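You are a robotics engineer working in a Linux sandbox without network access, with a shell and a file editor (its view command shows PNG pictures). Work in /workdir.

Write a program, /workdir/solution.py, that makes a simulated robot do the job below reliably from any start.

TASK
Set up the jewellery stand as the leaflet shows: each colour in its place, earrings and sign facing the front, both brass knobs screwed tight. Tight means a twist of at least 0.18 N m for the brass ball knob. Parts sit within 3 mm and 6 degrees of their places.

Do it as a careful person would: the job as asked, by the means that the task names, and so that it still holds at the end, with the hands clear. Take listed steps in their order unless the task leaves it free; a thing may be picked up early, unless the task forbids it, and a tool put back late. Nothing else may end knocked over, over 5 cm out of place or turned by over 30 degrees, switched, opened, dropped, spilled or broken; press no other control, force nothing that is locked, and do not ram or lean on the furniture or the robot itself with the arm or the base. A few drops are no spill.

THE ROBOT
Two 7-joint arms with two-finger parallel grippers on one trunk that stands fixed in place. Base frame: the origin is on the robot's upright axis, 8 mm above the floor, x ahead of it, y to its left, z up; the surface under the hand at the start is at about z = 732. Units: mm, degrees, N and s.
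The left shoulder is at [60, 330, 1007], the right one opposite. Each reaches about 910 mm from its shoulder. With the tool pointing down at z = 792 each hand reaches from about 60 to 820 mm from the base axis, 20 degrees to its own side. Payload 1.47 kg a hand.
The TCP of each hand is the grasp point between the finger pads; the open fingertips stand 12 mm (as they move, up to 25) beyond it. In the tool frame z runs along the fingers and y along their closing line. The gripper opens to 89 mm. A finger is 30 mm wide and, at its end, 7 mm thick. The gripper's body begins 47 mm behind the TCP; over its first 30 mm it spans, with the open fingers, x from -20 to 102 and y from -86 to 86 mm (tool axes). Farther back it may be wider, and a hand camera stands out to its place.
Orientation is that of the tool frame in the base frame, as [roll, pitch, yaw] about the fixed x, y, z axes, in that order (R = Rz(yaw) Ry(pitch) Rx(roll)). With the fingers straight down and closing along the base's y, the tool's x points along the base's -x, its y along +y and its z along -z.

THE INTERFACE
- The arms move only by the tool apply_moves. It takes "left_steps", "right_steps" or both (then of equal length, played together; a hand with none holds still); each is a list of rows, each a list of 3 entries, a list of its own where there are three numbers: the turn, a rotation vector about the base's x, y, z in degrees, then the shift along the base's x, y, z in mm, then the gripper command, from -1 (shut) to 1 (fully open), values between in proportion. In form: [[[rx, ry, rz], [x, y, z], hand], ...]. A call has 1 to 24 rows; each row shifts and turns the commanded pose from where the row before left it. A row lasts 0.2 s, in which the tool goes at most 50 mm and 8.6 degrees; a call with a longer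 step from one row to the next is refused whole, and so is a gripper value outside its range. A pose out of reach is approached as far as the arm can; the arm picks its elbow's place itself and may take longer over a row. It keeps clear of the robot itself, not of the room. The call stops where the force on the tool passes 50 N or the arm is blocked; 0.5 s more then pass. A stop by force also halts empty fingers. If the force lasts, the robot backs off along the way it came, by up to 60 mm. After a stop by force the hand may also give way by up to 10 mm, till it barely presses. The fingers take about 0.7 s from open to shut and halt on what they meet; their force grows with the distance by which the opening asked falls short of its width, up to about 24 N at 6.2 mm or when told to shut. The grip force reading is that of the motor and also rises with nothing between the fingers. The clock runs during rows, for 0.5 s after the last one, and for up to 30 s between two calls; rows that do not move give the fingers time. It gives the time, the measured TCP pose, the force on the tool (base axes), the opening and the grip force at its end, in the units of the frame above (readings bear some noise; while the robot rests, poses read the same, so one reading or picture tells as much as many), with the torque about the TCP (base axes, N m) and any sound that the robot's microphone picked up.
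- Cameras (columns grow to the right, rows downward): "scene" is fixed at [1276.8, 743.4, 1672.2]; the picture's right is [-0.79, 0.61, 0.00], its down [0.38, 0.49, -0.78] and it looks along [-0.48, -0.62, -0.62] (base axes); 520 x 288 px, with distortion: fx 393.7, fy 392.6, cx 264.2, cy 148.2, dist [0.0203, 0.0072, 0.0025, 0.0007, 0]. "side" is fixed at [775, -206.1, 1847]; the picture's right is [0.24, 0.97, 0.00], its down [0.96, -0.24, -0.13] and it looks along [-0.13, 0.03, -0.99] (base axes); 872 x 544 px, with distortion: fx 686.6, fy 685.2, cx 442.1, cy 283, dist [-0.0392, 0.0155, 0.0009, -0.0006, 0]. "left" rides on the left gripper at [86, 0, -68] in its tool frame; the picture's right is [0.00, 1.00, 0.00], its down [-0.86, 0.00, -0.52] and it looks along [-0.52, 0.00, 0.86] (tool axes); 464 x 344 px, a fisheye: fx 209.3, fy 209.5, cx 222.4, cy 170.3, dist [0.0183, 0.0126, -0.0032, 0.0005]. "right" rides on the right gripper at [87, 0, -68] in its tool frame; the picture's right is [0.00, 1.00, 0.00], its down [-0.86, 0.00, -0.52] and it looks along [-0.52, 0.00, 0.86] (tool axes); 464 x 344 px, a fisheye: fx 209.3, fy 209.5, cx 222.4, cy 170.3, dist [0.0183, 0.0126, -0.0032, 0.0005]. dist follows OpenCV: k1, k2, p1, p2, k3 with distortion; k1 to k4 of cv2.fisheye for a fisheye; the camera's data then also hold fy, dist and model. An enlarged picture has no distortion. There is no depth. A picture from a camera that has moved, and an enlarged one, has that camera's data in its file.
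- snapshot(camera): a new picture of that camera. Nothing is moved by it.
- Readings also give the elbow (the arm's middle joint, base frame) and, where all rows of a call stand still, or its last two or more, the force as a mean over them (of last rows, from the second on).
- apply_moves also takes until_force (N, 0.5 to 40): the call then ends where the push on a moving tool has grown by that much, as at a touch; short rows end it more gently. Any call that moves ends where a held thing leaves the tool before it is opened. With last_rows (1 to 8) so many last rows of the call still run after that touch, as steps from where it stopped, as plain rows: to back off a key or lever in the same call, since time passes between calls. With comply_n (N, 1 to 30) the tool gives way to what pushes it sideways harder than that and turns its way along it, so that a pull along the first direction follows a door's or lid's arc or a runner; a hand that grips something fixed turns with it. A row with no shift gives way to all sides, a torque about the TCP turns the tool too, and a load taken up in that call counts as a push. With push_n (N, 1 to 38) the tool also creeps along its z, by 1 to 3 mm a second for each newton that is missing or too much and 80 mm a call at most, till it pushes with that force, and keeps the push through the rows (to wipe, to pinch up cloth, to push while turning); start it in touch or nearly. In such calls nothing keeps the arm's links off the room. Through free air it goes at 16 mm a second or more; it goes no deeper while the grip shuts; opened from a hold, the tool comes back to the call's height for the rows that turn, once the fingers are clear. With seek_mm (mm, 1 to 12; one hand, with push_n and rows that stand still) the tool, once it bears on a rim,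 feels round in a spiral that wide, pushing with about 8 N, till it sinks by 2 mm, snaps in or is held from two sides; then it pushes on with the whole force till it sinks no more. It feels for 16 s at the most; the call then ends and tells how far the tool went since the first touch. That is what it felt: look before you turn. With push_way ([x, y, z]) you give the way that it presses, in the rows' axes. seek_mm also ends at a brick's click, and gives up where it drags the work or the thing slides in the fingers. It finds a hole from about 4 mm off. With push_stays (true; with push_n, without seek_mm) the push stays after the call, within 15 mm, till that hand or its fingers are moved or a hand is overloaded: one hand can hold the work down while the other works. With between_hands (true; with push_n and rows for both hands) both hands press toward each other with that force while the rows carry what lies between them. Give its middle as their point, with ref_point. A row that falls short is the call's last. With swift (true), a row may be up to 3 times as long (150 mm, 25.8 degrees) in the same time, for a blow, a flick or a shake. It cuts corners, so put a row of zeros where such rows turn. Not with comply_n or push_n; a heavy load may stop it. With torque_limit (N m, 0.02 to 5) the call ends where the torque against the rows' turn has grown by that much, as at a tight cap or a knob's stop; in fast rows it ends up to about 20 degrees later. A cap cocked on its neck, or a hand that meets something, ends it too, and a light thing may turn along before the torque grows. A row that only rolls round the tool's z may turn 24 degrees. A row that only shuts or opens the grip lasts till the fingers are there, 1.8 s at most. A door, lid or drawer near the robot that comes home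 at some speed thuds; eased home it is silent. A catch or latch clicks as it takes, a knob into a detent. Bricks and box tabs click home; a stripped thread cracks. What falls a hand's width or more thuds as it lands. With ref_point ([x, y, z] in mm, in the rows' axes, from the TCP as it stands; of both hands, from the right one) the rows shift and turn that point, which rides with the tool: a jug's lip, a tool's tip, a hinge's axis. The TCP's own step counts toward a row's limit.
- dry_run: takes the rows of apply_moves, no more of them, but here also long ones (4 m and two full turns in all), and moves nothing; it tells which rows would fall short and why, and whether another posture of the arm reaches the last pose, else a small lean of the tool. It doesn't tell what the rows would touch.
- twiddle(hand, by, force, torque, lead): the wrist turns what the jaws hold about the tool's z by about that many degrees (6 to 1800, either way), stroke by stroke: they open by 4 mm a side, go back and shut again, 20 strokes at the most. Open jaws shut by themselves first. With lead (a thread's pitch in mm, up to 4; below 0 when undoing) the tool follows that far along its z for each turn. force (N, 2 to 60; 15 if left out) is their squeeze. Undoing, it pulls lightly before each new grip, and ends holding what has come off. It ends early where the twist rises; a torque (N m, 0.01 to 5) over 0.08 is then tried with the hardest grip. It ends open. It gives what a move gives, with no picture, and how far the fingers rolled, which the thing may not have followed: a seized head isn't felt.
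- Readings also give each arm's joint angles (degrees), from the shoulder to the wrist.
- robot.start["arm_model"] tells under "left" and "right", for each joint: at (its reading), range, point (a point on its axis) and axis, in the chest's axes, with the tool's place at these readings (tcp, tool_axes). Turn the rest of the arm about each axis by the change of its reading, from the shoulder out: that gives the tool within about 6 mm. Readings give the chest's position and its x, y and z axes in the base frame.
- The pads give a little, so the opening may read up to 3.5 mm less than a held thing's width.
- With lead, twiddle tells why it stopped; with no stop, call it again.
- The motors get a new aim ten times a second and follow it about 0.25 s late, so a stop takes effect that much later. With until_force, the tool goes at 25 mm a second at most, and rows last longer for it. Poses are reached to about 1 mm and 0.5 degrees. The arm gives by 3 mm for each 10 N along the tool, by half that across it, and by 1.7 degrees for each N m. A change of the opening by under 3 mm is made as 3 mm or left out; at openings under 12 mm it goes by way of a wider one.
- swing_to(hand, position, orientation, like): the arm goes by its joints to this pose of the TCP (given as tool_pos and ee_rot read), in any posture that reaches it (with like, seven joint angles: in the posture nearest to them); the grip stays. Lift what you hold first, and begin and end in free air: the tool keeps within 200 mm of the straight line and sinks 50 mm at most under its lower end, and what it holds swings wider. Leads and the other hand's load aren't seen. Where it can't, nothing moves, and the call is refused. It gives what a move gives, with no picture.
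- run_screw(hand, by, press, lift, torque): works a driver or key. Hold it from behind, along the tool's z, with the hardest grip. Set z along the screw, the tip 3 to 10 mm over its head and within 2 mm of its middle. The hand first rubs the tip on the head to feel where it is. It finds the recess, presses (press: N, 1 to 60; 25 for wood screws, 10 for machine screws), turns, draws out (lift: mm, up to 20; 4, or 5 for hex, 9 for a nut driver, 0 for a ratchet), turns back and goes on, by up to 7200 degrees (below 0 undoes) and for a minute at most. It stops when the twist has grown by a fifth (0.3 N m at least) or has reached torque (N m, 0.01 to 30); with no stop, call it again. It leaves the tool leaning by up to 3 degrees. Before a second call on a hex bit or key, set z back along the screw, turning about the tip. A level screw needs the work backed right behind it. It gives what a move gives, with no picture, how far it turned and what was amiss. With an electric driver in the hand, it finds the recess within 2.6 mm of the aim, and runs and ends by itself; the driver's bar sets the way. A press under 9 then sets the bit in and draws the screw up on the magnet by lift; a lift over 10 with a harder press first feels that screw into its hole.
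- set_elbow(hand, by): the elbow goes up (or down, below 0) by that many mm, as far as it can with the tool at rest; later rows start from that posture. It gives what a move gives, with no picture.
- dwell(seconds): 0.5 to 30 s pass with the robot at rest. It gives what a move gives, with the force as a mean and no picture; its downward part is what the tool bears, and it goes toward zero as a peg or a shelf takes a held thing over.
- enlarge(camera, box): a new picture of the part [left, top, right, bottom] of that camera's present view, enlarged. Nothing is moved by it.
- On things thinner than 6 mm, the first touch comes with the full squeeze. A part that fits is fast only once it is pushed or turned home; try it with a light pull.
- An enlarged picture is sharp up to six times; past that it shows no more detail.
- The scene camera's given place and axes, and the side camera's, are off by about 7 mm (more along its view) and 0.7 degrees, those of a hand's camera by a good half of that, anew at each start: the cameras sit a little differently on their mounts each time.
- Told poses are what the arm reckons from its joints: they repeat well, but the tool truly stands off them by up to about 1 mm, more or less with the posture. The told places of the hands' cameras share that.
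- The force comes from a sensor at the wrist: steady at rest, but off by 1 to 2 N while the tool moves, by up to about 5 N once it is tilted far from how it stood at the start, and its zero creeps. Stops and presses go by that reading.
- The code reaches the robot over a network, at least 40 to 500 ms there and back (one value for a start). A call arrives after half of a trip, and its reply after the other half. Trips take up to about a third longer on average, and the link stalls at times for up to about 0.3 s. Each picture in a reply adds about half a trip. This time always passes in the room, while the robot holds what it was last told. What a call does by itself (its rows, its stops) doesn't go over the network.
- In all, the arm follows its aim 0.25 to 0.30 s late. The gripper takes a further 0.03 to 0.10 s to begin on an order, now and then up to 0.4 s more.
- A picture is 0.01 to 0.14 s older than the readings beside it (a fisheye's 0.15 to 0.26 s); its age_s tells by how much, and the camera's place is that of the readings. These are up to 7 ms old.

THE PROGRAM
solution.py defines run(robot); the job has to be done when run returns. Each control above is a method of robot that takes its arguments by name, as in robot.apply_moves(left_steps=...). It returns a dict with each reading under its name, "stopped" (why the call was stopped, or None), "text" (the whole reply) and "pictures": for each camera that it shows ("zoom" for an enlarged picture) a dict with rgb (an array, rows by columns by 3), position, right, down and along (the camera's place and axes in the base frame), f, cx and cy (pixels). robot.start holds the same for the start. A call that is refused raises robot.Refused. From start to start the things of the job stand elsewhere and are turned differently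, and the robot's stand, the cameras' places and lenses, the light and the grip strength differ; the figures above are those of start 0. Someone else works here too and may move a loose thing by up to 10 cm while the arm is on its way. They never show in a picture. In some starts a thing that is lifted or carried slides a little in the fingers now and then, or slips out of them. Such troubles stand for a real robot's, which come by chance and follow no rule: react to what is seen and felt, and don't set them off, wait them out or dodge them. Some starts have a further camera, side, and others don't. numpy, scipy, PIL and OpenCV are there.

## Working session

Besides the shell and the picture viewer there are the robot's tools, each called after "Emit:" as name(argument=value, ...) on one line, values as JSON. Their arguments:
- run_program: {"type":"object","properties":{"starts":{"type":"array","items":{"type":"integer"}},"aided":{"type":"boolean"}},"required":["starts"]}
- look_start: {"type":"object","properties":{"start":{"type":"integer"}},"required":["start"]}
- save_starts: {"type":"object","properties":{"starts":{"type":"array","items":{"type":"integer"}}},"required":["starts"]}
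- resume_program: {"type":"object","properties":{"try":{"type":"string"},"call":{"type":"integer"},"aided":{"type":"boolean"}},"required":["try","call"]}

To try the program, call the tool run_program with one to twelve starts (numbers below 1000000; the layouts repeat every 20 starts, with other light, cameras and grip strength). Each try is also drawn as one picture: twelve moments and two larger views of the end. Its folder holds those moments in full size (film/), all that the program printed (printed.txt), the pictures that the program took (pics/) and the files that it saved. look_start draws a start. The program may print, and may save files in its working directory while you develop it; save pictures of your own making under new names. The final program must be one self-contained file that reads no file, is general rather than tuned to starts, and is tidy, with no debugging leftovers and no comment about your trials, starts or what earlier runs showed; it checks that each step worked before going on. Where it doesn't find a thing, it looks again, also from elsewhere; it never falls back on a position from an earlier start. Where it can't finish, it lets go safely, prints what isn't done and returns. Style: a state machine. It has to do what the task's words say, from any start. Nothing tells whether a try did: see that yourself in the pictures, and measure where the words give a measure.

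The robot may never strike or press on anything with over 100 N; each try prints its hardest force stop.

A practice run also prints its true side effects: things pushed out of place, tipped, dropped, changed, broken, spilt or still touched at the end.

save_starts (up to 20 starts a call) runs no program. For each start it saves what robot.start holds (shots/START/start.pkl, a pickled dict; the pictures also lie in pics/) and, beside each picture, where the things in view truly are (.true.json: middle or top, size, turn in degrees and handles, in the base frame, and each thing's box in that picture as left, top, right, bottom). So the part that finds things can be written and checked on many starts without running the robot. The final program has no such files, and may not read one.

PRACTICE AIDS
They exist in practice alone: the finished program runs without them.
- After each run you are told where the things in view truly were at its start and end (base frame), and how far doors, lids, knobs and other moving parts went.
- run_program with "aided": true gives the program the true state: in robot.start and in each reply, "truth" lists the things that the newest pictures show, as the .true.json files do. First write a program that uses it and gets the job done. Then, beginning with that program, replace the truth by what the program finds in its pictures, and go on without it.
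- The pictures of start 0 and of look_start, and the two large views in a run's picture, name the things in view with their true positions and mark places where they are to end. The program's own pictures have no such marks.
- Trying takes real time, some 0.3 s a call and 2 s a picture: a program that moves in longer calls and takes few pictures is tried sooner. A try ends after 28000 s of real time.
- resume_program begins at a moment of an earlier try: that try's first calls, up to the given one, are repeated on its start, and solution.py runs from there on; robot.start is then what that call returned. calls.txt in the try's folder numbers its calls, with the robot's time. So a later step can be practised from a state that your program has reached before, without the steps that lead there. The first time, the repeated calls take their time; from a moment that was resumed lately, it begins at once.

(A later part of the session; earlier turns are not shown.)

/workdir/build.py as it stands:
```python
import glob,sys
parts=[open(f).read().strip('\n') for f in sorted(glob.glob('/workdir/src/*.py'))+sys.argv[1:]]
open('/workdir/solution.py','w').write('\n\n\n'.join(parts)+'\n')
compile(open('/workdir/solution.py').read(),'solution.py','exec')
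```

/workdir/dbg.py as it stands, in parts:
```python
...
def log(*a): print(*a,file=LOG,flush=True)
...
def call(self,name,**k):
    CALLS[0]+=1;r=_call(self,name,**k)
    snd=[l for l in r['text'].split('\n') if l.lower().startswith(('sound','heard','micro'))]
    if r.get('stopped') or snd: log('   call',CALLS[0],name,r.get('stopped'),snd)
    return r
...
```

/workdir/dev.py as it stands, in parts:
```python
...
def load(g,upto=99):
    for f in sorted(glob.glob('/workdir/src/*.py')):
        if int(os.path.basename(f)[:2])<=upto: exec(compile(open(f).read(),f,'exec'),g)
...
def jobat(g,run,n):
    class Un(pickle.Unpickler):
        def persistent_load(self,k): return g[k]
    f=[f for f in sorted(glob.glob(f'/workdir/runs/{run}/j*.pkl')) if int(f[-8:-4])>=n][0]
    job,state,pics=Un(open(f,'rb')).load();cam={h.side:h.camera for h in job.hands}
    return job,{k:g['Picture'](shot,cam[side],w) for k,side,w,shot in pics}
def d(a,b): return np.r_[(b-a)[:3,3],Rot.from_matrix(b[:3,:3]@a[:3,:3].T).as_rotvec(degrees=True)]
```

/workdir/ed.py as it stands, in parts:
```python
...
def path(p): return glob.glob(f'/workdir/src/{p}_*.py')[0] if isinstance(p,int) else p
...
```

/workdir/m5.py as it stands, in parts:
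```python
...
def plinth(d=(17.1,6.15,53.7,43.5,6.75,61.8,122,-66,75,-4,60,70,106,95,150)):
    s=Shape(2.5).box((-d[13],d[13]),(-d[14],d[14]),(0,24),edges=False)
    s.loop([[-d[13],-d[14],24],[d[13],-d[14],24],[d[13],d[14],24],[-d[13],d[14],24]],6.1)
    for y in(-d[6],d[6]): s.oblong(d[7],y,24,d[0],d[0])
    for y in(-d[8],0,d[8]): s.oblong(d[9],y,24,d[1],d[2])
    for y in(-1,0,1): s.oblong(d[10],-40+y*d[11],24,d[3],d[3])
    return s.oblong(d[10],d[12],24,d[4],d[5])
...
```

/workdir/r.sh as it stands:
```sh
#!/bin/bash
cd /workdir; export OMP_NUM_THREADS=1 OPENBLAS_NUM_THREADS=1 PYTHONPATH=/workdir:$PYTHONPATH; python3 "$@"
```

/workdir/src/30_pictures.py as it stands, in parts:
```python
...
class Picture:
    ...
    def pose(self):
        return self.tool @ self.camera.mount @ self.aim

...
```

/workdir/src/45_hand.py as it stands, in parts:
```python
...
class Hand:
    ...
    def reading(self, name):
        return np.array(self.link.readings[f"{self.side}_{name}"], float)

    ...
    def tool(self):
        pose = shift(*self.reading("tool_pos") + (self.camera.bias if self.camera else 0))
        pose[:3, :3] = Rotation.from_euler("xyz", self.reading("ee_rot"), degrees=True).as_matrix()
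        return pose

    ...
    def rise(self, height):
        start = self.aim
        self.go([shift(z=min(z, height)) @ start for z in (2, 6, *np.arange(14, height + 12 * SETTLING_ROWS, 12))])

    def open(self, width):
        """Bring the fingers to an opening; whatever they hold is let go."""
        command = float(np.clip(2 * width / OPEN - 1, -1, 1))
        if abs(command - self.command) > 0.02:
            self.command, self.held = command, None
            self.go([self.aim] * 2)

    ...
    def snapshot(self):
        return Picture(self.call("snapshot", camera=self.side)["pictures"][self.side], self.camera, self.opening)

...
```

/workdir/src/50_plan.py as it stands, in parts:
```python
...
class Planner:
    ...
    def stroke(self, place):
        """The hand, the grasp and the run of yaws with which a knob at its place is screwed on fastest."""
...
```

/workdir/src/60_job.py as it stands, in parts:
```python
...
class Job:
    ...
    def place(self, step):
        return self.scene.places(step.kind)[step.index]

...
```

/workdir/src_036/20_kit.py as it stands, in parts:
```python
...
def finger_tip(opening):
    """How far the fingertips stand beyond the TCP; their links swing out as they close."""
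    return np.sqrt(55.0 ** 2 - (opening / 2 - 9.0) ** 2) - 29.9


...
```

```bash
cd /workdir && grep -n -A60 "locate_knob1" runs/038_start68/log.txt | head -150 | cut -c1-200
```

```text
58:218 locate_knob1 gold knob [ 725.4 -430.3  745.5] tilt 0 [0. 0. 0.] 2s
59-218 plan_knob1 right cost 5.1 GRASP goal lean 27/27 tilt 0 41 41 0s
60-224 grasp_knob1 25.2 27.9 [-0.7 -0.4 -1.3] 0s
61-   regrip False [-0.6  0.4  0.3  0.1 -0.  -0. ] sup 0.80
62-   fit true_place post [0. 0. 0. 0. 0. 0.] sup [0. 0.] free [0. 0. 0. 0. 0. 0.]
63-   press [ 0.1  1.3 -5. ] [-1.  -0.8  5.2]
64-   press [-0.2  0.1 -0.1] [-0.9 -1.   5.6]
65-232 seat_knob1 RELEASE [-0.4  0.8  6.2  0.4 -0.5  0.2] [-0.9 -1.   5.6] 0s
66-   fit find_in gold knob 0.88 [ 0.4 -0.1  5.5 -0.6 -0.1 -0. ]
67-235 verify_knob1 False [0.4 0.  5.5] [-0.6  0.2 45. ] lean 0.7 [('pink', 1), ('blue', 1), ('yell', 1)] 0s
68-240 mount_knob1 left 15 lean 0 1s
69-   call 254 apply_moves stopped in row 6 (left hand): the torque grew by the amount asked; the commanded pose is now the measured one []
70-272 tighten_knob1 SCREW 1107.5000000000027 0s
71-   call 274 apply_moves stopped in row 4 (left hand): the torque grew by the amount asked; the commanded pose is now the measured one []
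72-292 tighten_knob1 SCREW 1195.000000000003 0s
73-301 screw_knob1 SETBACK the fingers have not shut on the knob
74-303 recover_knob1 0s
75:308 locate_knob1 gold knob [643.8 247.9 856.5] tilt 0 [ 2.6  1.4 -1. ] 1s
76-312 mount_knob1 left 15 lean 0 1s
77-   call 322 apply_moves stopped in row 12 (left hand): the torque grew by the amount asked; the commanded pose is now the measured one []
78-331 tighten_knob1 VERIFY 895.0000000000023 0s
79-   fit find_in gold knob 0.83 [ 1.8  0.8  1.4 -0.3 -0.  -0. ]
80-332 verify_knob1 True [3.5 1.1 1.4] [-0.3  0.  -0. ] lean 6.0 [('pink', 1), ('blue', 1), ('yell', 1)] 0s
81-338 locate_knob0 gold knob [ 596.3 -124.   745.5] tilt 0 [0.1 0.1 0. ] 2s
82-338 plan_knob0 right cost 0.5 GRASP goal lean 7/7 tilt 0 41 41 1s
83-344 grasp_knob0 26.0 28.3 [-0.6 -0.3 -0.4] 0s
84-   regrip False [-0.  -0.   1.  -0.1 -0.1 -0. ] sup 0.81
85-   fit true_place post [-0.1 -0.2 -0.   0.   0.   0.1] sup [67. 68.] free [-1.5 -0.8  1.4 -1.2  2.5 -1.2]
86-   press [ 0.   0.6 -5.6] [-1.8 -0.4  6.2]
87-   press [0.2 0.1 0. ] [-1.7 -0.1  5.3]
88-   press [ 0.9  0.3 -4.7] [-2.  -0.8  5. ]
89-353 seat_knob0 RELEASE [ 0.9  0.4  6.5 -0.1 -0.2 -0.1] [-2.  -0.8  5. ] 0s
90-   fit find_in gold knob 0.90 [-0.2 -0.2  5.7  0.2 -0.1 -0. ]
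91-356 verify_knob0 False [-0.3 -0.5  5.7] [ 0.1 -0.1 15.1] lean -0.6 [('pink', 1), ('blue', 1), ('yell', 1)] 0s
92-359 mount_knob0 left 15 lean 0 2s
93-   call 373 apply_moves stopped in row 12 (left hand): the torque grew by the amount asked; the commanded pose is now the measured one []
94-391 tighten_knob0 SCREW 1220.000000000016 0s
95-   call 393 apply_moves stopped in row 8 (left hand): the torque grew by the amount asked; the commanded pose is now the measured one []
96-411 tighten_knob0 SCREW 1397.500000000018 0s
97-   call 429 apply_moves stopped in row 2 (left hand): the torque grew by the amount asked; the commanded pose is now the measured one []
98-442 tighten_knob0 VERIFY 2740.000000000036 0s
99-   fit find_in gold knob 0.87 [ 0.6  1.2  2.9 -0.3 -0.3 -0.2]
100-443 verify_knob0 True [0.6 1.  2.9] [-0.3 -0.2 -0.2] lean 1.0 [('pink', 1), ('blue', 1), ('yell', 1)] 0s
101-449 locate_cone2 grey cone [ 653.5 -317.7  757.2] tilt 0 [-0.5 -0.3  0. ] 3s
102-449 plan_cone2 right cost 5.3 GRASP goal lean 27/27 tilt 0 41 41 1s
103-455 grasp_cone2 24.8 27.7 [-1.5 -0.5  0. ] 0s
104-   regrip False [-0.5  0.2  0.  -0.4 -0.  -0.2] sup 0.72
105-   fit true_place bridge [-0.9 -1.8 -0.  -0.  -0.  -0.2] sup [87. 64.] free [-0.  -0.  -0.3  0.   0.   0. ]
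106-   press [  0.5   0.7 -10.9] [-1.3 -0.1  5.1]
107-461 seat_cone2 RELEASE [ 0.7  0.6  0.4  0.  -0.1  0.2] [-1.3 -0.1  5.1] 0s
108-   fit find_in grey cone 0.83 [ 0.2  0.5 -0.1 -0.1  0.1  0. ]
109-464 verify_cone2 True [-0.6 -1.1 -0.1] [-0.1  0.1 29.8] lean -0.7 [('pink', 1), ('blue', 1), ('yell', 1)] 0s
110-469 locate_cone1 grey cone [ 759.9 -379.7  757.2] tilt 0 [-0.8 -0.2 -0. ] 2s
111-469 plan_cone1 right cost 2.2 GRASP goal lean 17/17 tilt 0 41 41 1s
112-475 grasp_cone1 24.8 28.2 [-1.1 -1.2  0. ] 0s
113-   regrip False [-0.2  0.1  0.4 -0.3 -0.1 -0.2] sup 0.68
114-   fit true_place bridge [-1.  -1.2  0.  -0.  -0.  -0.3] sup [90. 77.] free [ 0.1  0.1  0.4 -0.4 -0.1  0.1]
115-   press [  0.9   0.2 -10.2] [-1.2 -0.8  5.9]
116-480 seat_cone1 RELEASE [ 0.8  0.6  0.7 -0.3  0.3  0.1] [-1.2 -0.8  5.9] 0s
117-   fit find_in grey cone 0.71 [ 0.   0.4 -0.1 -0.1  0.1  0. ]
118-483 verify_cone1 True [-1.  -0.7 -0.1] [-0.1  0.1 29.7] lean -1.1 [('pink', 1), ('blue', 1), ('yell', 1)] 0s
119-488 locate_cone0 grey cone [632.6 -58.5 757.2] tilt 0 [-0.5 -1.1 -0. ] 2s
120-488 plan_cone0 left cost 0.9 GRASP goal lean 0/0 tilt 0 41 41 1s
121-496 grasp_cone0 24.8 27.6 [-0.1 -0.3 -0.1] 0s
122-   regrip False [-0.3 -0.1 -0.3 -0.8  0.   0. ] sup 0.66
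123-   fit true_place bridge [-1.3 -1.6  0.  -0.  -0.  -0.3] sup [69. 70.] free [ 0.2  0.4  0.5 -0.4 -0.1  0.2]
124-   press [  0.3   0.4 -10.5] [-1.   0.5  6.1]
125-501 seat_cone0 RELEASE [ 0.5  0.2  1.  -0.4  0.1 -0.2] [-1.   0.5  6.1] 0s
126-   fit find_in grey cone 0.56 [-0.  -0.1  0.7 -0.   0.2 -0. ]
127-504 verify_cone0 True [-1.7 -1.5  0.7] [ -0.    0.2 -30.3] lean -1.9 [('pink', 1), ('blue', 1), ('yell', 1)] 0s
128-509 locate_ring0 gold ring [662.5 384.5 750.7] tilt 0 [ 1.2  0.4 -1.3] 1s
129-509 plan_ring0 left cost 0.2 GRASP goal lean 0/0 tilt 0 39 39 1s
130-515 grasp_ring0 22.4 28.0 [-0.2 -0.2  0. ] 0s
131-   regrip False [ 0.1  0.4  0.2 -0.3  0.  -0. ] sup 0.87
132-   fit true_place cone [-2.1 -1.6  0.  -0.  -0.   0. ] sup [74. 45.] free [ 0.5  0.2  0.9 -0.2  0.1 -0. ]
133-   press [  0.9   0.3 -34.2] [-0.9  0.2  6.2]
134-520 seat_ring0 RELEASE [ 1.1 -0.1  0.9 -0.1 -0.2 -0.3] [-0.9  0.2  6.2] 0s
135-   fit find_in gold ring 0.92 [ 0.6 -0.4  0.1 -0.1 -0.4 -0. ]
```

```bash
cd /workdir && ls runs/038_start68 | grep -v -E '^(o|j)0' | head; sed -n '240,303p' runs/038_start68/calls.txt | cut -c1-260
```

```text
calls.txt
film
film.png
log.txt
pics
printed.txt
solution.py
240 537.9 s apply_moves
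241 539.4 s apply_moves
242 543.4 s apply_moves
243 544.7 s apply_moves
244 548.5 s apply_moves
245 549.8 s apply_moves
246 553.6 s apply_moves
247 554.9 s apply_moves
248 558.7 s apply_moves
249 560.2 s apply_moves
250 563.8 s apply_moves
251 565.1 s apply_moves
252 569.0 s apply_moves
253 570.3 s apply_moves
254 572.7 s apply_moves
255 573.9 s apply_moves
256 575.8 s apply_moves
257 577.0 s apply_moves
258 578.1 s apply_moves
259 579.1 s apply_moves
260 580.2 s apply_moves
261 581.2 s apply_moves
262 582.3 s apply_moves
263 583.4 s apply_moves
264 584.4 s apply_moves
265 585.4 s apply_moves
266 586.5 s apply_moves
267 587.6 s apply_moves
268 588.6 s apply_moves
269 589.7 s apply_moves
270 590.7 s apply_moves
271 592.2 s apply_moves
272 593.6 s apply_moves
273 595.1 s apply_moves
274 596.6 s apply_moves
275 597.9 s apply_moves
276 599.3 s apply_moves
277 600.6 s apply_moves
278 601.7 s apply_moves
279 602.8 s apply_moves
280 603.8 s apply_moves
281 604.9 s apply_moves
282 605.9 s apply_moves
283 607.0 s apply_moves
284 608.1 s apply_moves
285 609.2 s apply_moves
286 610.2 s apply_moves
287 611.3 s apply_moves
288 612.3 s apply_moves
289 613.4 s apply_moves
290 614.4 s apply_moves
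291 616.1 s apply_moves
292 617.5 s apply_moves
293 619.0 s apply_moves
294 622.6 s apply_moves
295 624.7 s apply_moves
296 628.7 s apply_moves
297 630.2 s apply_moves
298 633.8 s apply_moves
299 635.5 s apply_moves
300 640.2 s apply_moves
301 641.9 s apply_moves
302 644.4 s apply_moves
303 646.6 s apply_moves
```

```bash
cd /workdir && cat > m31.py <<'E'
from dev import *
load(globals())
run=sys.argv[1]
for f in sorted(glob.glob(f'runs/{run}/j*.pkl')):
    n=int(f[-8:-4])
    if int(sys.argv[2])<=n<=int(sys.argv[3]):
        job,_=jobat(globals(),run,n);h=job.hand
        print(n,job.last,d(job.stroke[0],h.tool),h.reading('force'),h.reading('wrist_torque'),h.opening,h.reading('joint angles'))
E
./r.sh m31.py 038_start68 240 332; ./r.sh m31.py 038_start68 359 443
```

```text
240 mount_knob1 [-0.13 -0.12  0.54 -0.26  0.15 -0.07] [ 0.1 -0.4  0.3] [0.06 0.   0.01] 37.2 [ 14.5  28.3  -7.5  96.2   4.6  55.9 155.5]
244 screw_knob1 [-0.23  0.38 -0.46  0.14  0.04  0.13] [ 0.1 -0.3  0.3] [0.07 0.   0.01] 37.2 [ 14.7  28.4  -7.7  96.3   4.3  55.7 155.9]
248 screw_knob1 [-0.43 -0.32 -0.96 -0.13 -0.04  0.53] [ 0.  -0.5  0.1] [ 0.08 -0.01  0.01] 36.8 [ 15.7  28.3  -8.9  96.6   5.3  55.5 155.7]
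252 screw_knob1 [-0.13 -0.02 -0.16  0.09 -0.05  0.13] [ 0.  -0.5  0.1] [0.07 0.   0.01] 36.8 [ 16.5  28.4  -9.8  96.4   5.6  55.7 155.1]
256 screw_knob1 [-0.03  0.18  0.24 -0.09 -0.18  0.53] [ 0.  -0.4  0. ] [0.06 0.   0.01] 36.4 [ 16.6  28.3 -10.   96.6   5.8  55.4 155.2]
272 tighten_knob1 [-0.33 -0.62 -0.66 -0.08  0.05 -0.17] [ 0.3 -0.6  0.6] [0.08 0.01 0.01] 36.8 [ 17.1  28.5 -10.6  96.4   6.2  55.7 154.5]
276 screw_knob1 [ 0.37  0.98  0.24 -0.09 -0.18  0.53] [ 0.1 -0.7  0.2] [0.1  0.01 0.02] 36.4 [ 16.3  28.3  -9.7  96.5   5.7  55.5 155.2]
292 tighten_knob1 [-0.83 -0.42 -0.46 -0.04 -0.09 -0.17] [-0.5  0.   2.9] [ 0.04  0.04 -0.02] 36.8 [ 16.9  28.4 -10.3  96.6   6.   55.5 154.5]
296 screw_knob1 [-0.23 -0.32 -0.46 -0.09 -0.18  0.03] [-0.6  0.   3.4] [ 0.04  0.07 -0.02] 37.2 [ 18.4  28.5 -12.2  96.6   7.2  55.5 153.9]
300 screw_knob1 [-3.23  2.68 -1.36  0.11  0.98 -0.37] [-11.    2.5   9.7] [ 0.09  0.1  -0.18] 40.4 [ 19.1  28.9 -13.2  96.1   7.6  56.9 153. ]
301 screw_knob1 [-5.73  2.78  3.94  0.29  1.1  -0.17] [-19.9   5.3  17.9] [0.08 0.37 0.06] 11.2 [ 19.3  28.4 -13.4  96.    7.4  57.7 153.4]
303 choose_knob1 [ 0.17 -0.42 43.14  0.14  0.04 -0.47] [ 0.1 -0.5  0. ] [0.08 0.   0.02] 22.8 [ 19.7  26.  -13.8  93.    6.6  61.9 153.9]
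308 locate_knob1 [-26.93  -6.82 142.84   0.03  -0.2  166.73] [ 0.2 -0.5  0. ] [0.08 0.01 0.02] 88.8 [  0.2  17.   10.9  89.1  -3.4  74.3 -31.4]
312 mount_knob1 [-0.23 -0.03 -0.36 -0.13 -0.04  0.03] [ 0.1 -0.7  0.1] [0.11 0.   0.01] 36.4 [ 20.4  29.  -14.8  96.1   8.7  55.9 152.9]
316 screw_knob1 [-0.43 -0.23 -0.56  0.04 -0.14  0.03] [ 0.2 -0.4 -0.2] [0.07 0.02 0.01] 36.8 [ 20.9  29.1 -15.2  96.1   8.8  55.8 152.9]
320 screw_knob1 [ 0.27  0.97 -0.06 -0.32 -0.16  0.13] [ 0.4 -0.3  0.2] [0.04 0.04 0.01] 36.4 [ 19.5  28.9 -13.8  96.1   8.3  55.7 153.1]
324 screw_knob1 [ 0.17  0.57  0.34 -0.01 -0.22  0.23] [ 0.  -0.4  0.1] [ 0.07 -0.02  0.01] 37.2 [ 22.3  29.2 -17.   96.2   9.9  55.9 152.3]
331 tighten_knob1 [ 0.07 -0.53 44.94 -0.04 -0.09  0.03] [ 0.2 -0.4 -0.1] [0.06 0.02 0.  ] 36.8 [ 22.6  26.4 -17.6  92.7   8.9  62.2 152.8]
332 choose_knob1 [ 0.07 -0.53 44.94 -0.04 -0.09  0.03] [ 0.2 -0.4 -0.1] [0.06 0.02 0.  ] 36.8 [ 22.6  26.4 -17.6  92.7   8.9  62.2 152.8]
359 mount_knob0 [-0.19 -0.73 -0.11 -0.2   0.1  -0.13] [ 0.1 -0.3  0.1] [0.05 0.01 0.01] 36.8 [ 35.7  55.  -16.   52.7  13.9  73.8 149.6]
363 screw_knob0 [-0.39 -0.73 -0.51  0.02  0.14  0.17] [ 0.1 -0.7  0.4] [ 0.08 -0.02  0.  ] 37.2 [ 36.7  55.4 -18.   52.4  15.3  74.2 149.4]
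367 screw_knob0 [ 0.31  0.37 -0.21  0.16  0.12  0.17] [ 0.2 -0.4  0.2] [0.05 0.02 0.  ] 36.8 [ 37.   55.6 -18.9  52.2  16.   74.5 149.1]
371 screw_knob0 [-0.09  0.27 -0.21  0.01 -0.    0.17] [-0.2 -0.2  0.1] [ 0.04 -0.03  0.01] 36.4 [ 37.4  55.2 -19.5  53.2  16.6  73.8 148.8]
375 screw_knob0 [ 0.51  1.07 -0.21  0.01 -0.    0.37] [ 0.4 -0.3 -0.3] [0.03 0.04 0.01] 36.8 [ 37.2  55.3 -19.2  52.8  16.4  74.  149. ]
391 tighten_knob0 [-0.29 -1.43  0.39 -0.35 -0.02 -0.13] [ 0.9 -2.2  3.8] [ 0.09 -0.09 -0.04] 36.8 [ 37.1  55.2 -18.8  52.9  16.3  73.8 148.7]
395 screw_knob0 [ 0.71  0.27  0.19 -0.03 -0.28  0.37] [ 0.1 -0.3  0. ] [0.05 0.01 0.  ] 37.2 [ 37.2  54.9 -18.8  53.5  15.9  73.4 149.2]
411 tighten_knob0 [ 0.41 -0.43  0.39 -0.46  0.27  0.07] [ 1.2 -1.5  4.2] [ 0.12 -0.09 -0.06] 37.2 [ 36.5  55.5 -18.2  52.1  16.   74.4 148.9]
415 screw_knob0 [ 0.01 -1.43 -0.41 -0.03 -0.28 -0.43] [ 1.  -1.8  5.4] [ 0.08 -0.01  0.  ] 37.2 [ 37.4  55.3 -19.1  53.   16.2  73.7 148.4]
419 screw_knob0 [-0.09 -0.93 -0.11 -0.05  0.08 -0.73] [ 1.4 -1.9  6. ] [ 0.09 -0.06  0.01] 37.2 [ 37.2  55.7 -19.3  52.2  16.6  74.4 148. ]
423 screw_knob0 [ 1.41 -3.03  0.79 -0.09 -0.7  -0.72] [ 2.9 -2.8  7.2] [ 0.18 -0.16 -0.1 ] 37.6 [ 37.6  55.3 -19.5  52.9  16.4  73.3 148.2]
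427 screw_knob0 [ 3.61 -1.43  0.09 -0.26 -0.82 -1.72] [ 2.3 -0.4  7.6] [ 0.2  -0.17 -0.07] 37.6 [ 37.2  55.5 -19.2  52.6  16.3  73.2 147.1]
431 screw_knob0 [ 0.01 -0.23 -0.11 -0.13  0.02 -0.23] [ 0.  -0.3  0.1] [0.03 0.01 0.01] 37.2 [ 37.3  55.3 -19.3  52.9  16.5  74.  148.5]
442 tighten_knob0 [-0.49 -0.63 43.59 -0.05  0.08 -0.83] [-0.1 -0.4  0. ] [ 0.06 -0.01  0.  ] 37.2 [ 36.1  54.9 -19.   46.2  15.7  80.9 148.9]
443 choose_knob0 [-0.49 -0.63 43.59 -0.05  0.08 -0.83] [-0.1 -0.4  0. ] [ 0.06 -0.01  0.  ] 37.2 [ 36.1  54.9 -19.   46.2  15.7  80.9 148.9]
```

```bash
cd /workdir && grep -h "tighten_knob" runs/03[5-8]*/log.txt | awk '{print $3, int($4)}' | sort | uniq -c | sort -k2,2 -k3,3n | awk '{printf "%s:%s(%s) ",$2,$3,$1}'; echo; grep -c "tighten_knob. SCREW" runs/03[5-8]*/log.txt | grep -v ":0"
cat > x.py <<'E'
RESUME=('038_start68',296)
STOP=lambda job,name:True
def AFTER(job):
    h=job.hand
    def show(tag):
        r=h.link.call('snapshot',camera='scene')
        print(tag,h.tool[:3,3],h.reading('force'),[(t['name'],t.get('middle',t.get('top')),t.get('tilt')) for t in r['truth'] if any(k in t['name'] for k in('post','bridge','knob','plinth'))])
    show('at')
    h.snapshot()
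    h.rise(10);show('up')
E
python3 build.py dbg.py x.py
```

```text
SCREW:87(1) SCREW:389(1) SCREW:412(2) SCREW:679(1) SCREW:682(1) SCREW:1017(1) SCREW:1062(1) SCREW:1107(1) SCREW:1195(1) SCREW:1217(1) SCREW:1220(1) SCREW:1249(1) SCREW:1275(1) SCREW:1392(1) SCREW:1397(1) SCREW:1432(1) SCREW:1477(1) SCREW:1517(1) SCREW:1607(1) SCREW:1645(1) SCREW:1689(1) SCREW:1734(1) SCREW:1870(1) SCREW:2014(1) SCREW:2037(1) SCREW:2070(1) SCREW:2080(1) VERIFY:20(5) VERIFY:87(1) VERIFY:222(1) VERIFY:245(1) VERIFY:344(4) VERIFY:524(1) VERIFY:569(1) VERIFY:669(1) VERIFY:714(1) VERIFY:895(1) VERIFY:2239(1) VERIFY:2260(1) VERIFY:2262(1) VERIFY:2282(3) VERIFY:2290(1) VERIFY:2294(1) VERIFY:2304(1) VERIFY:2307(4) VERIFY:2317(3) VERIFY:2325(1) VERIFY:2337(1) VERIFY:2372(1) VERIFY:2382(2) VERIFY:2407(1) VERIFY:2495(1) VERIFY:2620(1) VERIFY:2740(1) VERIFY:2747(1) VERIFY:2762(1) VERIFY:3032(1) VERIFY:3045(1) VERIFY:3189(1) VERIFY:3347(1) 
runs/035_start60/log.txt:2
runs/035_start62/log.txt:1
runs/035_start65/log.txt:1
runs/035_start66/log.txt:1
runs/035_start67/log.txt:1
runs/036_start73/log.txt:2
runs/036_start75/log.txt:1
runs/036_start78/log.txt:1
runs/036_start79/log.txt:3
runs/038_start68/log.txt:4
runs/038_start69/log.txt:3
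runs/038_start70/log.txt:2
runs/038_start71/log.txt:5
runs/038_start72/log.txt:1
```

Emit:
resume_program(try="038_start68", call=296, aided=true)

```text
start 68: the program ran to its end; ended at 631 s after 4 calls; force stops 0; side effects: none; picture: runs/039_start68/film.png
truly, at the start (base frame, mm): cream display plinth middle [723.0, 135.0, 743.0], turned 98.0 degrees; square brass post middle [704.0, -332.0, 790.0], turned 98.0 degrees; square brass post middle [696.0, -272.0, 790.0], turned 98.0 degrees; walnut bridge middle [816.0, -200.0, 761.0], turned 98.0 degrees; grey ring cone middle [760.0, -379.0, 758.0], turned 5.0 degrees; wide gold ring middle [661.0, 385.0, 751.0], turned -139.0 degrees; pink earring card middle [578.0, 537.0, 768.0], turned 98.0 degrees; green brooch pad middle [725.0, 468.0, 759.0], turned 98.0 degrees; grey ring cone middle [654.0, -317.0, 758.0], turned -78.0 degrees; wide red ring middle [669.0, 430.0, 751.0], turned 122.0 degrees; blue earring card middle [601.0, 363.0, 768.0], turned 98.0 degrees; purple brooch pad middle [713.0, 553.0, 759.0], turned 98.0 degrees; grey ring cone middle [633.0, -58.0, 758.0], turned -111.0 degrees; wide teal ring middle [680.0, 317.0, 743.0], turned 40.0 degrees; yellow earring card middle [589.0, 450.0, 768.0], turned 98.0 degrees; orange brooch pad middle [736.0, 384.0, 759.0], turned 98.0 degrees
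truly, at the end (base frame, mm): cream display plinth middle [723.0, 135.0, 743.0], turned 98.0 degrees; square brass post middle [674.0, 5.0, 796.0], turned 98.0 degrees; square brass post middle [641.0, 247.0, 796.0], turned 98.0 degrees; walnut bridge middle [658.0, 126.0, 833.0], turned 98.0 degrees; grey ring cone middle [760.0, -379.0, 758.0], turned 5.0 degrees; wide gold ring middle [661.0, 385.0, 751.0], turned -139.0 degrees; pink earring card middle [578.0, 537.0, 768.0], turned 98.0 degrees; green brooch pad middle [725.0, 468.0, 759.0], turned 98.0 degrees; grey ring cone middle [654.0, -317.0, 758.0], turned -78.0 degrees; wide red ring middle [669.0, 430.0, 751.0], turned 122.0 degrees; blue earring card middle [601.0, 363.0, 768.0], turned 98.0 degrees; purple brooch pad middle [713.0, 553.0, 759.0], turned 98.0 degrees; grey ring cone middle [633.0, -58.0, 758.0], turned -111.0 degrees; wide teal ring middle [477.0, 464.0, 735.0], turned 43.0 degrees; yellow earring card middle [589.0, 450.0, 768.0], turned 98.0 degrees; orange brooch pad middle [736.0, 384.0, 759.0], turned 98.0 degrees
at [640.6 246.1 863.9] [-0.6  0.   3.4] [('cream display plinth', None, 0), ('square brass post', None, 3), ('square brass post', None, 1), ('walnut bridge', None, 0)]
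up [640.6 245.9 872.8] [ 0.2 -0.4  0. ] [('cream display plinth', None, 0), ('square brass post', None, 0), ('square brass post', None, 0), ('walnut bridge', None, 0)]
tilts ca1 ca1 ca1
real 4 s, cpu 1 s, 95 MB
```

```bash
cd /workdir && head -58 runs/038_start68/log.txt | cut -c1-250; cat > m32.py <<'E'
from dev import *
load(globals())
job,_=jobat(globals(),'038_start68',296)
print(job.scene.table,job.scene.plinth.pose[:3,3],job.target[:3,3],job.stroke[0][:3,3],finger_tip(25),finger_tip(37),[h.camera.bias for h in job.hands])
import json
for f in glob.glob('shots/68/pics/*scene*.true.json')[:1]: print(open(f).read()[:600])
E
./r.sh m32.py
```

```text
45 survey_post0 730.936970257269 [723.3 134.6 742.9] [ 4.1 -1.6  1.7 -0.5 -0.4 -0.2  0.4  0.3  0.6] [-5.9 -1.9  4.4  0.2  0.3  0.4 -0.5 -0.3 -0.6] 84s
50 locate_ringX teal ring [680.4 316.9 743.4] tilt 55 [-0.1  0.4 -0.4] 2s
50 plan_ringX left cost 5.9 GRASP [477.5 465.  730.9] lean 20/37 tilt 0 39 39 10s
57 grasp_ringX 22.4 27.7 [ 0.1 -0.3  0. ] 0s
   regrip False [-0.   0.   0.1 -0.6 -0.1  0.4] sup 0.77
61 set_down_ringX 0s
68 locate_ringX teal ring [477.9 463.9 734.7] tilt 0 [ 0.4 -1.1  0. ] 1s
73 locate_post1 gold post [ 695.2 -272.5  788.2] tilt 0 [-1.5  0.2  0. ] 1s
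73 plan_post1 right cost 0.3 GRASP [674.    4.9 740.4] lean 7/7 tilt 0 30 30 0s
79 grasp_post1 14.0 27.8 [-0.7  0.1 -1. ] 0s
   regrip False [-0.7  0.3  2.3 -0.2  0.1  0.4] sup 0.78
   press [ -0.9  -0.8 -18.6] [-2.3 -1.   5.4]
84 seat_post1 RELEASE [-0.9  0.1 -1.6 -0.2  0.1  0.1] [-2.3 -1.   5.4] 0s
91 locate_post1 gold post [673.6   4.9 793.4] tilt 0 [-0.5 -0.4  0. ] 1s
91 plan_post1 left cost 0.4 GRASP goal lean 7/7 tilt 0 30 30 0s
98 grasp_post1 14.0 28.1 [-0.2 -0.2 -0.9] 0s
   regrip False [-1.   0.2  0.9  0.2 -0.2 -0.1] sup 0.83
   press [ -0.9   0.7 -17.5] [-1.1 -0.1  4.9]
103 seat_post1 RELEASE [-0.6  0.2 -1.1 -0.   0.3 -0.2] [-1.1 -0.1  4.9] 0s
   fit find_in gold post 0.87 [ 0.2 -0.  -0.2 -0.2 -0.2  0.4]
106 verify_post1 True [ 0.1  0.1 -0.2] [-0.2 -0.1  0.4] lean -0.0 [('pink', 1), ('blue', 1), ('yell', 1)] 0s
111 locate_post0 gold post [ 703.6 -332.3  788.2] tilt 0 [-1.5  0.8  0. ] 1s
111 plan_post0 right cost 0.3 GRASP goal lean 7/7 tilt 0 30 30 0s
117 grasp_post0 14.0 27.4 [-0.4  0.3 -1.1] 0s
   regrip False [-1.4  0.   2.2 -0.  -0.6  0.2] sup 0.80
   press [  0.1   0.5 -16.6] [ 0.1 -0.2  5.3]
122 seat_post0 RELEASE [-0.   0.6  0.2 -0.1  0.3 -0.2] [ 0.1 -0.2  5.3] 0s
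   fit find_in gold post 0.90 [-0.5 -0.   0.3 -0.2  0.1 -0. ]
125 verify_post0 True [-0.4  0.2  0.3] [-0.2  0.1 -0. ] lean -0.2 [('pink', 1), ('blue', 1), ('yell', 1)] 0s
130 locate_bridge0 walnut bridge [ 816.  -201.   760.9] tilt 1 [-0.7 -0.3  0. ] 1s
130 plan_bridge0 1s
134 locate_knobX gold knob [ 760.2 -320.6  761.5] tilt 0 [-0.6 -0.5  0. ] 2s
134 plan_knobX right cost 0.5 GRASP [ 725.7 -430.2  730.9] lean 7/7 tilt 0 41 41 1s
140 grasp_knobX 25.2 27.7 [-0.8  0.3 -1. ] 0s
   regrip False [-0.3 -0.1  1.   0.1 -0.1  0. ] sup 0.77
144 set_down_knobX 0s
151 locate_knobX gold knob [ 725.4 -430.3  745.5] tilt 0 [-0.2 -0.  -0.4] 2s
155 locate_knobX gold knob [ 750.9 -220.   761.5] tilt 0 [-0.4 -0.4  0. ] 2s
155 plan_knobX right cost 0.5 GRASP [ 596.  -124.7  730.9] lean 7/7 tilt 0 41 41 1s
161 grasp_knobX 26.0 28.5 [-0.7 -0.2 -1.1] 0s
   regrip False [-0.4  0.2  1.1 -0.1 -0.1  0. ] sup 0.80
165 set_down_knobX 0s
172 locate_knobX gold knob [ 596.2 -124.1  745.5] tilt 0 [ 0.2  0.6 -0.4] 2s
176 locate_bridge0 walnut bridge [ 816.1 -201.1  760.9] tilt 0 [-0.  -0.1  0. ] 1s
176 plan_bridge0 right cost 1.6 PULL [ 750.7 -209.8  747.5] lean 24/24 tilt 0 60 60 1s
182 pull_bridge0 0s
187 locate_bridge0 walnut bridge [ 767.  -206.5  753.4] tilt 1 [16.4  3.3 -0.1] 2s
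187 plan_bridge0 right cost 0.5 PULL [ 749.2 -209.   747.4] lean 12/12 tilt 1 60 60 1s
193 pull_bridge0 0s
198 locate_bridge0 walnut bridge [ 753.7 -208.   753.2] tilt 0 [ 4.5  1.  -0.2] 2s
198 plan_bridge0 right cost 5.0 GRASP goal lean 27/27 tilt 0 58 58 0s
205 grasp_bridge0 42.0 28.1 [-0.6 -0.1 -1.5] 0s
   regrip False [ 0.2  0.1  2.8 -0.2 -0.1  0.1] sup 0.79
   press [  0.1   0.5 -24. ] [-1.2  0.   5.1]
210 seat_bridge0 RELEASE [ 0.2  0.7  0.1 -0.   0.   0.1] [-1.2  0.   5.1] 0s
   fit find_in walnut bridge 0.57 [ 0.6  0.6  0.  -0.1  0.3  0.1]
213 verify_bridge0 True [0.7 0.5 0. ] [-0.1  0.4  0.1] lean 5.8 [('pink', 1), ('blue', 1), ('yell', 1)] 0s
218 locate_knob1 gold knob [ 725.4 -430.3  745.5] tilt 0 [0. 0. 0.] 2s
730.936970257269 [722.66 134.61 729.28] [640.98 246.52 837.07] [640.98 246.52 864.56] 24.988523390595965 24.273332923127413 [array([0.45, 0.3 , 0.6 ]), array([-0.47, -0.28, -0.64])]
```

```bash
cd /workdir && for r in 038_start69 038_start70 038_start71 038_start72 036_start79; do echo == $r; grep -E "mount_knob|tighten_knob|screw_knob|verify_knob|torque grew" runs/$r/log.txt | cut -c1-90; done; ./r.sh m31.py 038_start71 100 460 | grep -E "screw|tighten|mount" | cut -c1-130
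```

```text
== 038_start69
120 verify_knob1 False [ 0.4 -1.2  6.1] [-0.4  0.  45. ] lean 0.8 [('pink', 1), ('blue', 1
124 mount_knob1 left 15 lean 0 2s
   call 126 apply_moves stopped in row 4 (left hand): the torque grew by the amount asked;
144 tighten_knob1 SCREW 87.5000000000012 0s
   call 158 apply_moves stopped in row 8 (left hand): the torque grew by the amount asked;
176 tighten_knob1 SCREW 1217.5000000000207 0s
   call 182 apply_moves stopped in row 4 (left hand): the torque grew by the amount asked;
200 tighten_knob1 SCREW 1607.5000000000273 0s
   call 206 apply_moves stopped in row 15 (left hand): the torque grew by the amount asked
224 tighten_knob1 VERIFY 2290.000000000039 0s
225 verify_knob1 True [ 1.1 -1.3  0.4] [ 0.1  0.4 -0. ] lean 2.7 [('pink', 1), ('blue', 1)
245 verify_knob0 False [-0.9 -0.2  5.9] [ 0.2  0.1 15.2] lean -1.6 [('pink', 1), ('blue', 
249 mount_knob0 right 14 lean 0 1s
   call 279 apply_moves stopped in row 10 (right hand): the torque grew by the amount aske
290 tighten_knob0 VERIFY 2317.5000000001182 0s
291 verify_knob0 True [-0.4 -0.1  1.9] [ 0.2 -0.3  0. ] lean -1.0 [('pink', 1), ('blue', 1
== 038_start70
120 verify_knob1 False [-0.4 -1.3  5.7] [-0.6  0.1 30. ] lean -0.7 [('pink', 1), ('blue', 
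125 mount_knob1 left 15 lean 0 2s
   call 147 apply_moves stopped in row 4 (left hand): the torque grew by the amount asked;
165 tighten_knob1 SCREW 1689.999999999965 0s
   call 175 apply_moves stopped in row 4 (left hand): the torque grew by the amount asked;
185 tighten_knob1 VERIFY 2382.499999999951 0s
186 verify_knob1 True [ 0.7 -1.5 -0.1] [-0.2  0.4  0. ] lean 1.8 [('pink', 1), ('blue', 1)
224 verify_knob0 False [-1.2 -0.2  5.9] [ 0.3 -0.1 15. ] lean -2.2 [('pink', 1), ('blue', 
228 mount_knob0 right 15 lean 0 1s
   call 246 apply_moves stopped in row 7 (right hand): the torque grew by the amount asked
264 tighten_knob0 SCREW 1432.4999999999059 0s
   call 274 apply_moves stopped in row 14 (right hand): the torque grew by the amount aske
287 tighten_knob0 VERIFY 2372.4999999998445 0s
288 verify_knob0 True [ 1.1 -0.9  0. ] [ 0.2  0.1 -0. ] lean 2.7 [('pink', 1), ('blue', 1)
== 038_start71
121 verify_knob0 False [0.2 0.8 5.7] [  -0.1    0.7 -135. ] lean 0.5 [('pink', 1), ('blue'
124 mount_knob0 right 19 lean 37 1s
   call 162 apply_moves stopped in row 7 (right hand): the torque grew by the amount asked
180 tighten_knob0 SCREW 1392.4999999999911 0s
   call 218 apply_moves stopped in row 3 (right hand): the torque grew by the amount asked
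236 tighten_knob0 VERIFY 2747.4999999999827 0s
237 verify_knob0 True [-0.3  0.7  0.1] [ 0.5  0.1 -0. ] lean -0.5 [('pink', 1), ('blue', 1
256 verify_knob1 False [-0.5 -0.3  6.3] [  -0.3    0.6 -149.9] lean -0.8 [('pink', 1), ('b
260 mount_knob1 right 15 lean 0 1s
   call 266 apply_moves stopped in row 4 (right hand): the torque grew by the amount asked
284 tighten_knob1 SCREW 389.9999999999936 0s
   call 286 apply_moves stopped in row 12 (right hand): the torque grew by the amount aske
304 tighten_knob1 SCREW 679.9999999999886 0s
   call 310 apply_moves stopped in row 12 (right hand): the torque grew by the amount aske
328 tighten_knob1 SCREW 1249.9999999999789 0s
   call 330 apply_moves stopped in row 13 (right hand): the torque grew by the amount aske
348 tighten_knob1 SCREW 1517.4999999999743 0s
376 screw_knob1 SETBACK the knob turns without getting tight
386 mount_knob1 right 15 lean 0 1s
   call 396 apply_moves stopped in row 3 (right hand): the torque grew by the amount asked
412 tighten_knob1 VERIFY 714.999999999988 0s
413 verify_knob1 True [-0.8 -0.6  0.4] [ 0.3  0.1 -0. ] lean -1.7 [('pink', 1), ('blue', 1
== 038_start72
199 verify_knob1 False [-0.5 -0.2  6. ] [  0.    0.1 -15.1] lean -0.8 [('pink', 1), ('blue
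203 mount_knob1 left 14 lean 0 1s
   call 233 apply_moves stopped in row 10 (left hand): the torque grew by the amount asked
240 tighten_knob1 VERIFY 2317.500000000004 0s
241 verify_knob1 True [ 0.4 -0.7  0.1] [ 0.2  0.1 -0. ] lean 0.9 [('pink', 1), ('blue', 1)
278 verify_knob0 False [-0.7 -0.4  6.3] [-0.5  0.2 30.1] lean -1.2 [('pink', 1), ('blue', 
281 mount_knob0 left 15 lean 0 2s
   call 295 apply_moves stopped in row 5 (left hand): the torque grew by the amount asked;
313 tighten_knob0 SCREW 1062.500000000011 0s
   call 327 apply_moves stopped in row 12 (left hand): the torque grew by the amount asked
334 tighten_knob0 VERIFY 2260.000000000023 0s
335 verify_knob0 True [ 1.  -0.7  0.4] [-0.2  0.2 -0. ] lean 2.3 [('pink', 1), ('blue', 1)
== 036_start79
190 verify_knob1 False [-0.1 -0.8  5.5] [-0.6  0.1 30.1] lean -0.3 [('pink', 1), ('blue', 
195 mount_knob1 left 15 lean 0 2s
   call 201 apply_moves stopped in row 5 (left hand): the torque grew by the amount asked;
219 tighten_knob1 SCREW 412.50000000000045 0s
   call 245 apply_moves stopped in row 7 (left hand): the torque grew by the amount asked;
252 tighten_knob1 VERIFY 2495.0000000000027 0s
253 verify_knob1 True [-0.5 -1.8 -0.7] [0.3 0.1 0. ] lean -1.0 [('pink', 1), ('blue', 1), 
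273 verify_knob0 False [-0.7  0.6  5.5] [-0.4  0.1 15.1] lean -1.2 [('pink', 1), ('blue', 
277 mount_knob0 right 14 lean 0 1s
   call 295 apply_moves stopped in row 3 (right hand): the torque grew by the amount asked
313 tighten_knob0 SCREW 1275.000000000001 0s
   call 323 apply_moves stopped in row 9 (right hand): the torque grew by the amount asked
341 tighten_knob0 SCREW 2080.0000000000014 0s
   call 343 apply_moves stopped in row 12 (right hand): the torque grew by the amount aske
350 tighten_knob0 VERIFY 2325.0000000000014 0s
351 verify_knob0 True [ 0.5 -0.1 -0.1] [ 0.4 -0.1 -0. ] lean 1.1 [('pink', 1), ('blue', 1)Traceback (most recent call last):
  File "/workdir/m31.py", line 8, in <module>
    print(n,job.last,d(job.stroke[0],h.tool),h.reading('force'),h.reading('wrist_torque'),h.opening,h.reading('joint angles'))
                       ~~~~~~~~~~^^^
IndexError: list index out of range
```

```bash
cd /workdir && ./r.sh m31.py 038_start71 260 412 | grep -E "screw|tighten|mount" | cut -c1-130; sed -n '/locate_knob1/,/verify_knob1 True/p' runs/038_start71/log.txt | cut -c1-170; cat > m32.py <<'E'
from dev import *
load(globals())
for run in sorted(glob.glob('runs/03[68]*')):
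    run=run[5:]
    for l in open(f'runs/{run}/log.txt') if os.path.exists(f'runs/{run}/log.txt') else []:
        if ' mount_' in l:
            try: job,_=jobat(globals(),run,int(l.split()[0]))
            except Exception as e: continue
            print(run,l.split()[:2],'%.1f'%(job.scene.plinth.pose[2,3]-job.scene.table),(job.target-job.place(job.step))[:2,3])
E
./r.sh m32.py
```

```text
260 mount_knob1 [-0.2  -0.08 -0.15 -0.05 -0.19  0.22] [-0.1  0.2  0.1] [-0.01 -0.02  0.02] 37.2 [ -37.8   57.3   69.5   84.4  -54.
264 screw_knob1 [ 0.1  -0.18  0.25  0.07  0.19  0.12] [ 0.1  0.3 -0.1] [-0.01  0.02  0.02] 36.9 [ -37.4   56.9   68.8   84.   -53.
268 screw_knob1 [ 0.3  -0.08  0.15  0.01 -0.    0.12] [0.4 0.3 0.1] [-0.03  0.06  0.02] 37.2 [ -37.3   56.8   68.6   84.1  -53.5  
284 tighten_knob1 [ 0.   -0.08 -0.25  0.08 -0.12  0.12] [0.2 0.2 0.4] [-0.02  0.04  0.01] 36.9 [ -37.6   56.8   68.8   84.4  -53.7
288 screw_knob1 [-0.3  -0.28  0.55  0.35  0.1   0.02] [0.  0.2 0. ] [-0.01  0.01  0.01] 36.9 [ -37.5   56.8   68.8   84.1  -53.2  
304 tighten_knob1 [-0.2  -1.38 -1.75  0.04  0.1   0.12] [ 1.5 -0.4  4.1] [ 0.05 -0.03 -0.03] 37.2 [ -36.8   55.4   66.6   84.4  -5
308 screw_knob1 [-2.   -4.48 -1.65  0.69  0.52 -0.29] [ 0.3 -0.6  2.5] [ 0.03 -0.03 -0.01] 36.9 [ -37.8   55.9   67.5   84.6  -51.
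312 screw_knob1 [ 0.1   0.12 -0.35 -0.03  0.22  0.42] [0.6 0.8 0. ] [-0.09  0.1   0.02] 37.2 [ -36.4   55.1   66.2   84.1  -51.2  
328 tighten_knob1 [ 0.   -0.08  0.05  0.11 -0.35  0.12] [0.2 0.2 0.1] [-0.03  0.04  0.02] 36.9 [ -36.7   54.6   66.    84.9  -50.9
332 screw_knob1 [-0.1   0.82  0.65 -0.21 -0.04  0.22] [-0.1  0.6 -0.1] [-0.07  0.    0.02] 36.9 [ -36.2   54.5   65.8   84.4  -50.
348 tighten_knob1 [-0.1  -0.18  1.05 -0.09  0.03  0.12] [0.3 0.2 0.3] [-0.04  0.04  0.02] 36.3 [ -36.1   54.2   65.3   84.3  -50.1
352 screw_knob1 [ 0.    0.52 -0.25 -0.02 -0.1   0.42] [ 0.4  0.1 -0.1] [-0.02  0.06  0.02] 36.3 [ -36.6   54.8   66.2   84.6  -51.
356 screw_knob1 [-0.2   0.52 -1.25 -0.15  0.15  0.02] [0.3 0.4 0.4] [-0.06  0.07  0.01] 37.2 [ -36.4   55.2   66.3   84.2  -51.4  
360 screw_knob1 [ 0.6  -0.08  0.15  0.2  -0.06 -0.08] [0.3 0.3 0.1] [-0.04  0.05  0.02] 36.3 [ -36.7   55.3   66.6   84.3  -51.5  
364 screw_knob1 [ 0.1  -0.58  0.45  0.07  0.19  0.02] [0.3 0.3 0.1] [-0.04  0.06  0.02] 36.3 [ -36.7   55.4   66.8   84.1  -51.4  
368 screw_knob1 [ 0.1  -0.98 -0.15  0.35  0.1  -0.18] [0.2 0.4 0.3] [-0.06  0.04  0.01] 36.3 [ -36.9   55.4   66.8   84.3  -51.4  
372 screw_knob1 [-0.1  -0.08  0.15  0.17 -0.15  0.02] [0.1 0.4 0.2] [-0.06  0.04  0.02] 36.3 [ -36.8   55.1   66.5   84.6  -51.4  
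376 screw_knob1 [ 0.6  -0.48  0.25 -0.09  0.03  0.12] [0.3 0.4 0.2] [-0.05  0.03  0.02] 36.3 [ -36.8   55.7   67.2   84.1  -52.2  
386 mount_knob1 [-0.17  0.45  0.25  0.23  0.04 -0.18] [0.3 0.4 0.2] [-0.06  0.05  0.02] 36.9 [ -36.9   55.6   67.1   84.3  -51.9  
390 screw_knob1 [-0.27 -0.65 -0.05  0.01 -0.    0.12] [0.1 0.3 0.4] [-0.05  0.03  0.02] 36.3 [ -36.9   55.8   67.3   84.2  -52.1  
394 screw_knob1 [ 0.73  0.75  0.55 -0.03  0.22  0.12] [0.3 0.8 0.5] [-0.08  0.04  0.03] 36.3 [ -36.6   56.1   67.4   83.6  -52.3  
398 screw_knob1 [-0.37 -0.15  0.25  0.23  0.04  0.12] [0.1 0.3 0. ] [-0.02  0.03  0.02] 37.2 [ -36.5   54.7   65.9   84.4  -50.6  
412 tighten_knob1 [ 0.03  0.15 45.65 -0.09  0.03 -0.28] [0.4 0.3 0.2] [-0.04  0.07  0.01] 37.2 [ -36.3   52.1   68.5   81.   -48.4
242 locate_knob1 gold knob [ 606.3 -480.2  760.2] tilt 0 [ 0.1 -0.1 -0. ] 2s
242 plan_knob1 right cost 0.0 GRASP goal lean 0/0 tilt 0 41 41 0s
248 grasp_knob1 24.8 27.8 [ 0.   0.2 -0.6] 0s
   regrip False [-0.7  0.   0.  -0.2  0.  -0. ] sup 0.73
   fit true_place post [-0.4  0.   0.   0.   0.   0.1] sup [70. 69.] free [ 0.2  0.   3.  -0.6  2.2 -2.8]
   press [ 1.3  0.8 -4.9] [-0.7  0.3  5.5]
253 seat_knob1 RELEASE [ 0.9  0.5  6.  -0.  -0.3  0.1] [-0.7  0.3  5.5] 0s
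   fit find_in gold knob 0.80 [ 1.1  0.   6.3 -0.5 -0.2  0. ]
256 verify_knob1 False [-0.5 -0.3  6.3] [  -0.3    0.6 -149.9] lean -0.8 [('pink', 1), ('blue', 1), ('yell', 1)] 0s
260 mount_knob1 right 15 lean 0 1s
   call 266 apply_moves stopped in row 4 (right hand): the torque grew by the amount asked; the commanded pose is now the measured one []
284 tighten_knob1 SCREW 389.9999999999936 0s
   call 286 apply_moves stopped in row 12 (right hand): the torque grew by the amount asked; the commanded pose is now the measured one []
304 tighten_knob1 SCREW 679.9999999999886 0s
   call 310 apply_moves stopped in row 12 (right hand): the torque grew by the amount asked; the commanded pose is now the measured one []
328 tighten_knob1 SCREW 1249.9999999999789 0s
   call 330 apply_moves stopped in row 13 (right hand): the torque grew by the amount asked; the commanded pose is now the measured one []
348 tighten_knob1 SCREW 1517.4999999999743 0s
376 screw_knob1 SETBACK the knob turns without getting tight
377 recover_knob1 0s
382 locate_knob1 gold knob [ 670.3 -253.2  851.9] tilt 0 [ 0.1 -0.3 -6.3] 1s
386 mount_knob1 right 15 lean 0 1s
   call 396 apply_moves stopped in row 3 (right hand): the torque grew by the amount asked; the commanded pose is now the measured one []
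412 tighten_knob1 VERIFY 714.999999999988 0s
   fit find_in gold knob 0.82 [ 0.5  0.4  0.4 -0.3  0.  -0. ]
413 verify_knob1 True [-0.8 -0.6  0.4] [ 0.3  0.1 -0. ] lean -1.7 [('pink', 1), ('blue', 1), ('yell', 1)] 0s
036_start78 ['121', 'mount_knob1'] -0.0 [-0.12 -0.41]
036_start78 ['196', 'mount_knob1'] -0.0 [ 0.05 -1.6 ]
036_start78 ['215', 'mount_knob1'] -0.0 [ 0.07 -1.59]
036_start78 ['238', 'mount_knob1'] -0.0 [-0.03 -1.72]
036_start78 ['257', 'mount_knob1'] -0.0 [ 0.03 -1.6 ]
036_start78 ['281', 'mount_knob1'] -0.0 [ 0.12 -1.62]
036_start78 ['305', 'mount_knob1'] -0.0 [ 0.02 -1.6 ]
036_start78 ['325', 'mount_knob1'] -0.0 [ 0.04 -1.56]
036_start78 ['345', 'mount_knob1'] -0.0 [-0.02 -1.61]
036_start78 ['369', 'mount_knob1'] -0.0 [ 0.07 -1.58]
036_start78 ['393', 'mount_knob1'] -0.0 [ 0.05 -1.73]
036_start78 ['413', 'mount_knob1'] -0.0 [ 0.1  -1.63]
036_start78 ['433', 'mount_knob1'] -0.0 [-0.09 -1.58]
036_start78 ['478', 'mount_knob1'] -0.0 [ 0.04 -1.61]
036_start78 ['503', 'mount_knob1'] -0.0 [ 0.11 -1.59]
036_start78 ['547', 'mount_knob0'] -0.8 [-0.55 -0.01]
038_start68 ['240', 'mount_knob1'] -1.7 [ 0.2  -0.05]
038_start68 ['312', 'mount_knob1'] -1.7 [1.51 0.65]
038_start68 ['359', 'mount_knob0'] -2.0 [-0.11 -0.23]
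038_start69 ['124', 'mount_knob1'] -0.2 [ 0.14 -0.67]
038_start69 ['249', 'mount_knob0'] -0.4 [-0.48  0.  ]
038_start70 ['125', 'mount_knob1'] 0.5 [-0.12 -0.75]
038_start70 ['228', 'mount_knob0'] -0.0 [-0.58 -0.1 ]
038_start71 ['124', 'mount_knob0'] 0.4 [-0.19 -0.41]
038_start71 ['260', 'mount_knob1'] -0.4 [0.33 0.  ]
038_start71 ['386', 'mount_knob1'] -0.4 [ 0.4  -0.12]
038_start72 ['203', 'mount_knob1'] -0.0 [-0.25 -0.1 ]
038_start72 ['281', 'mount_knob0'] -0.4 [-0.33 -0.29]
```

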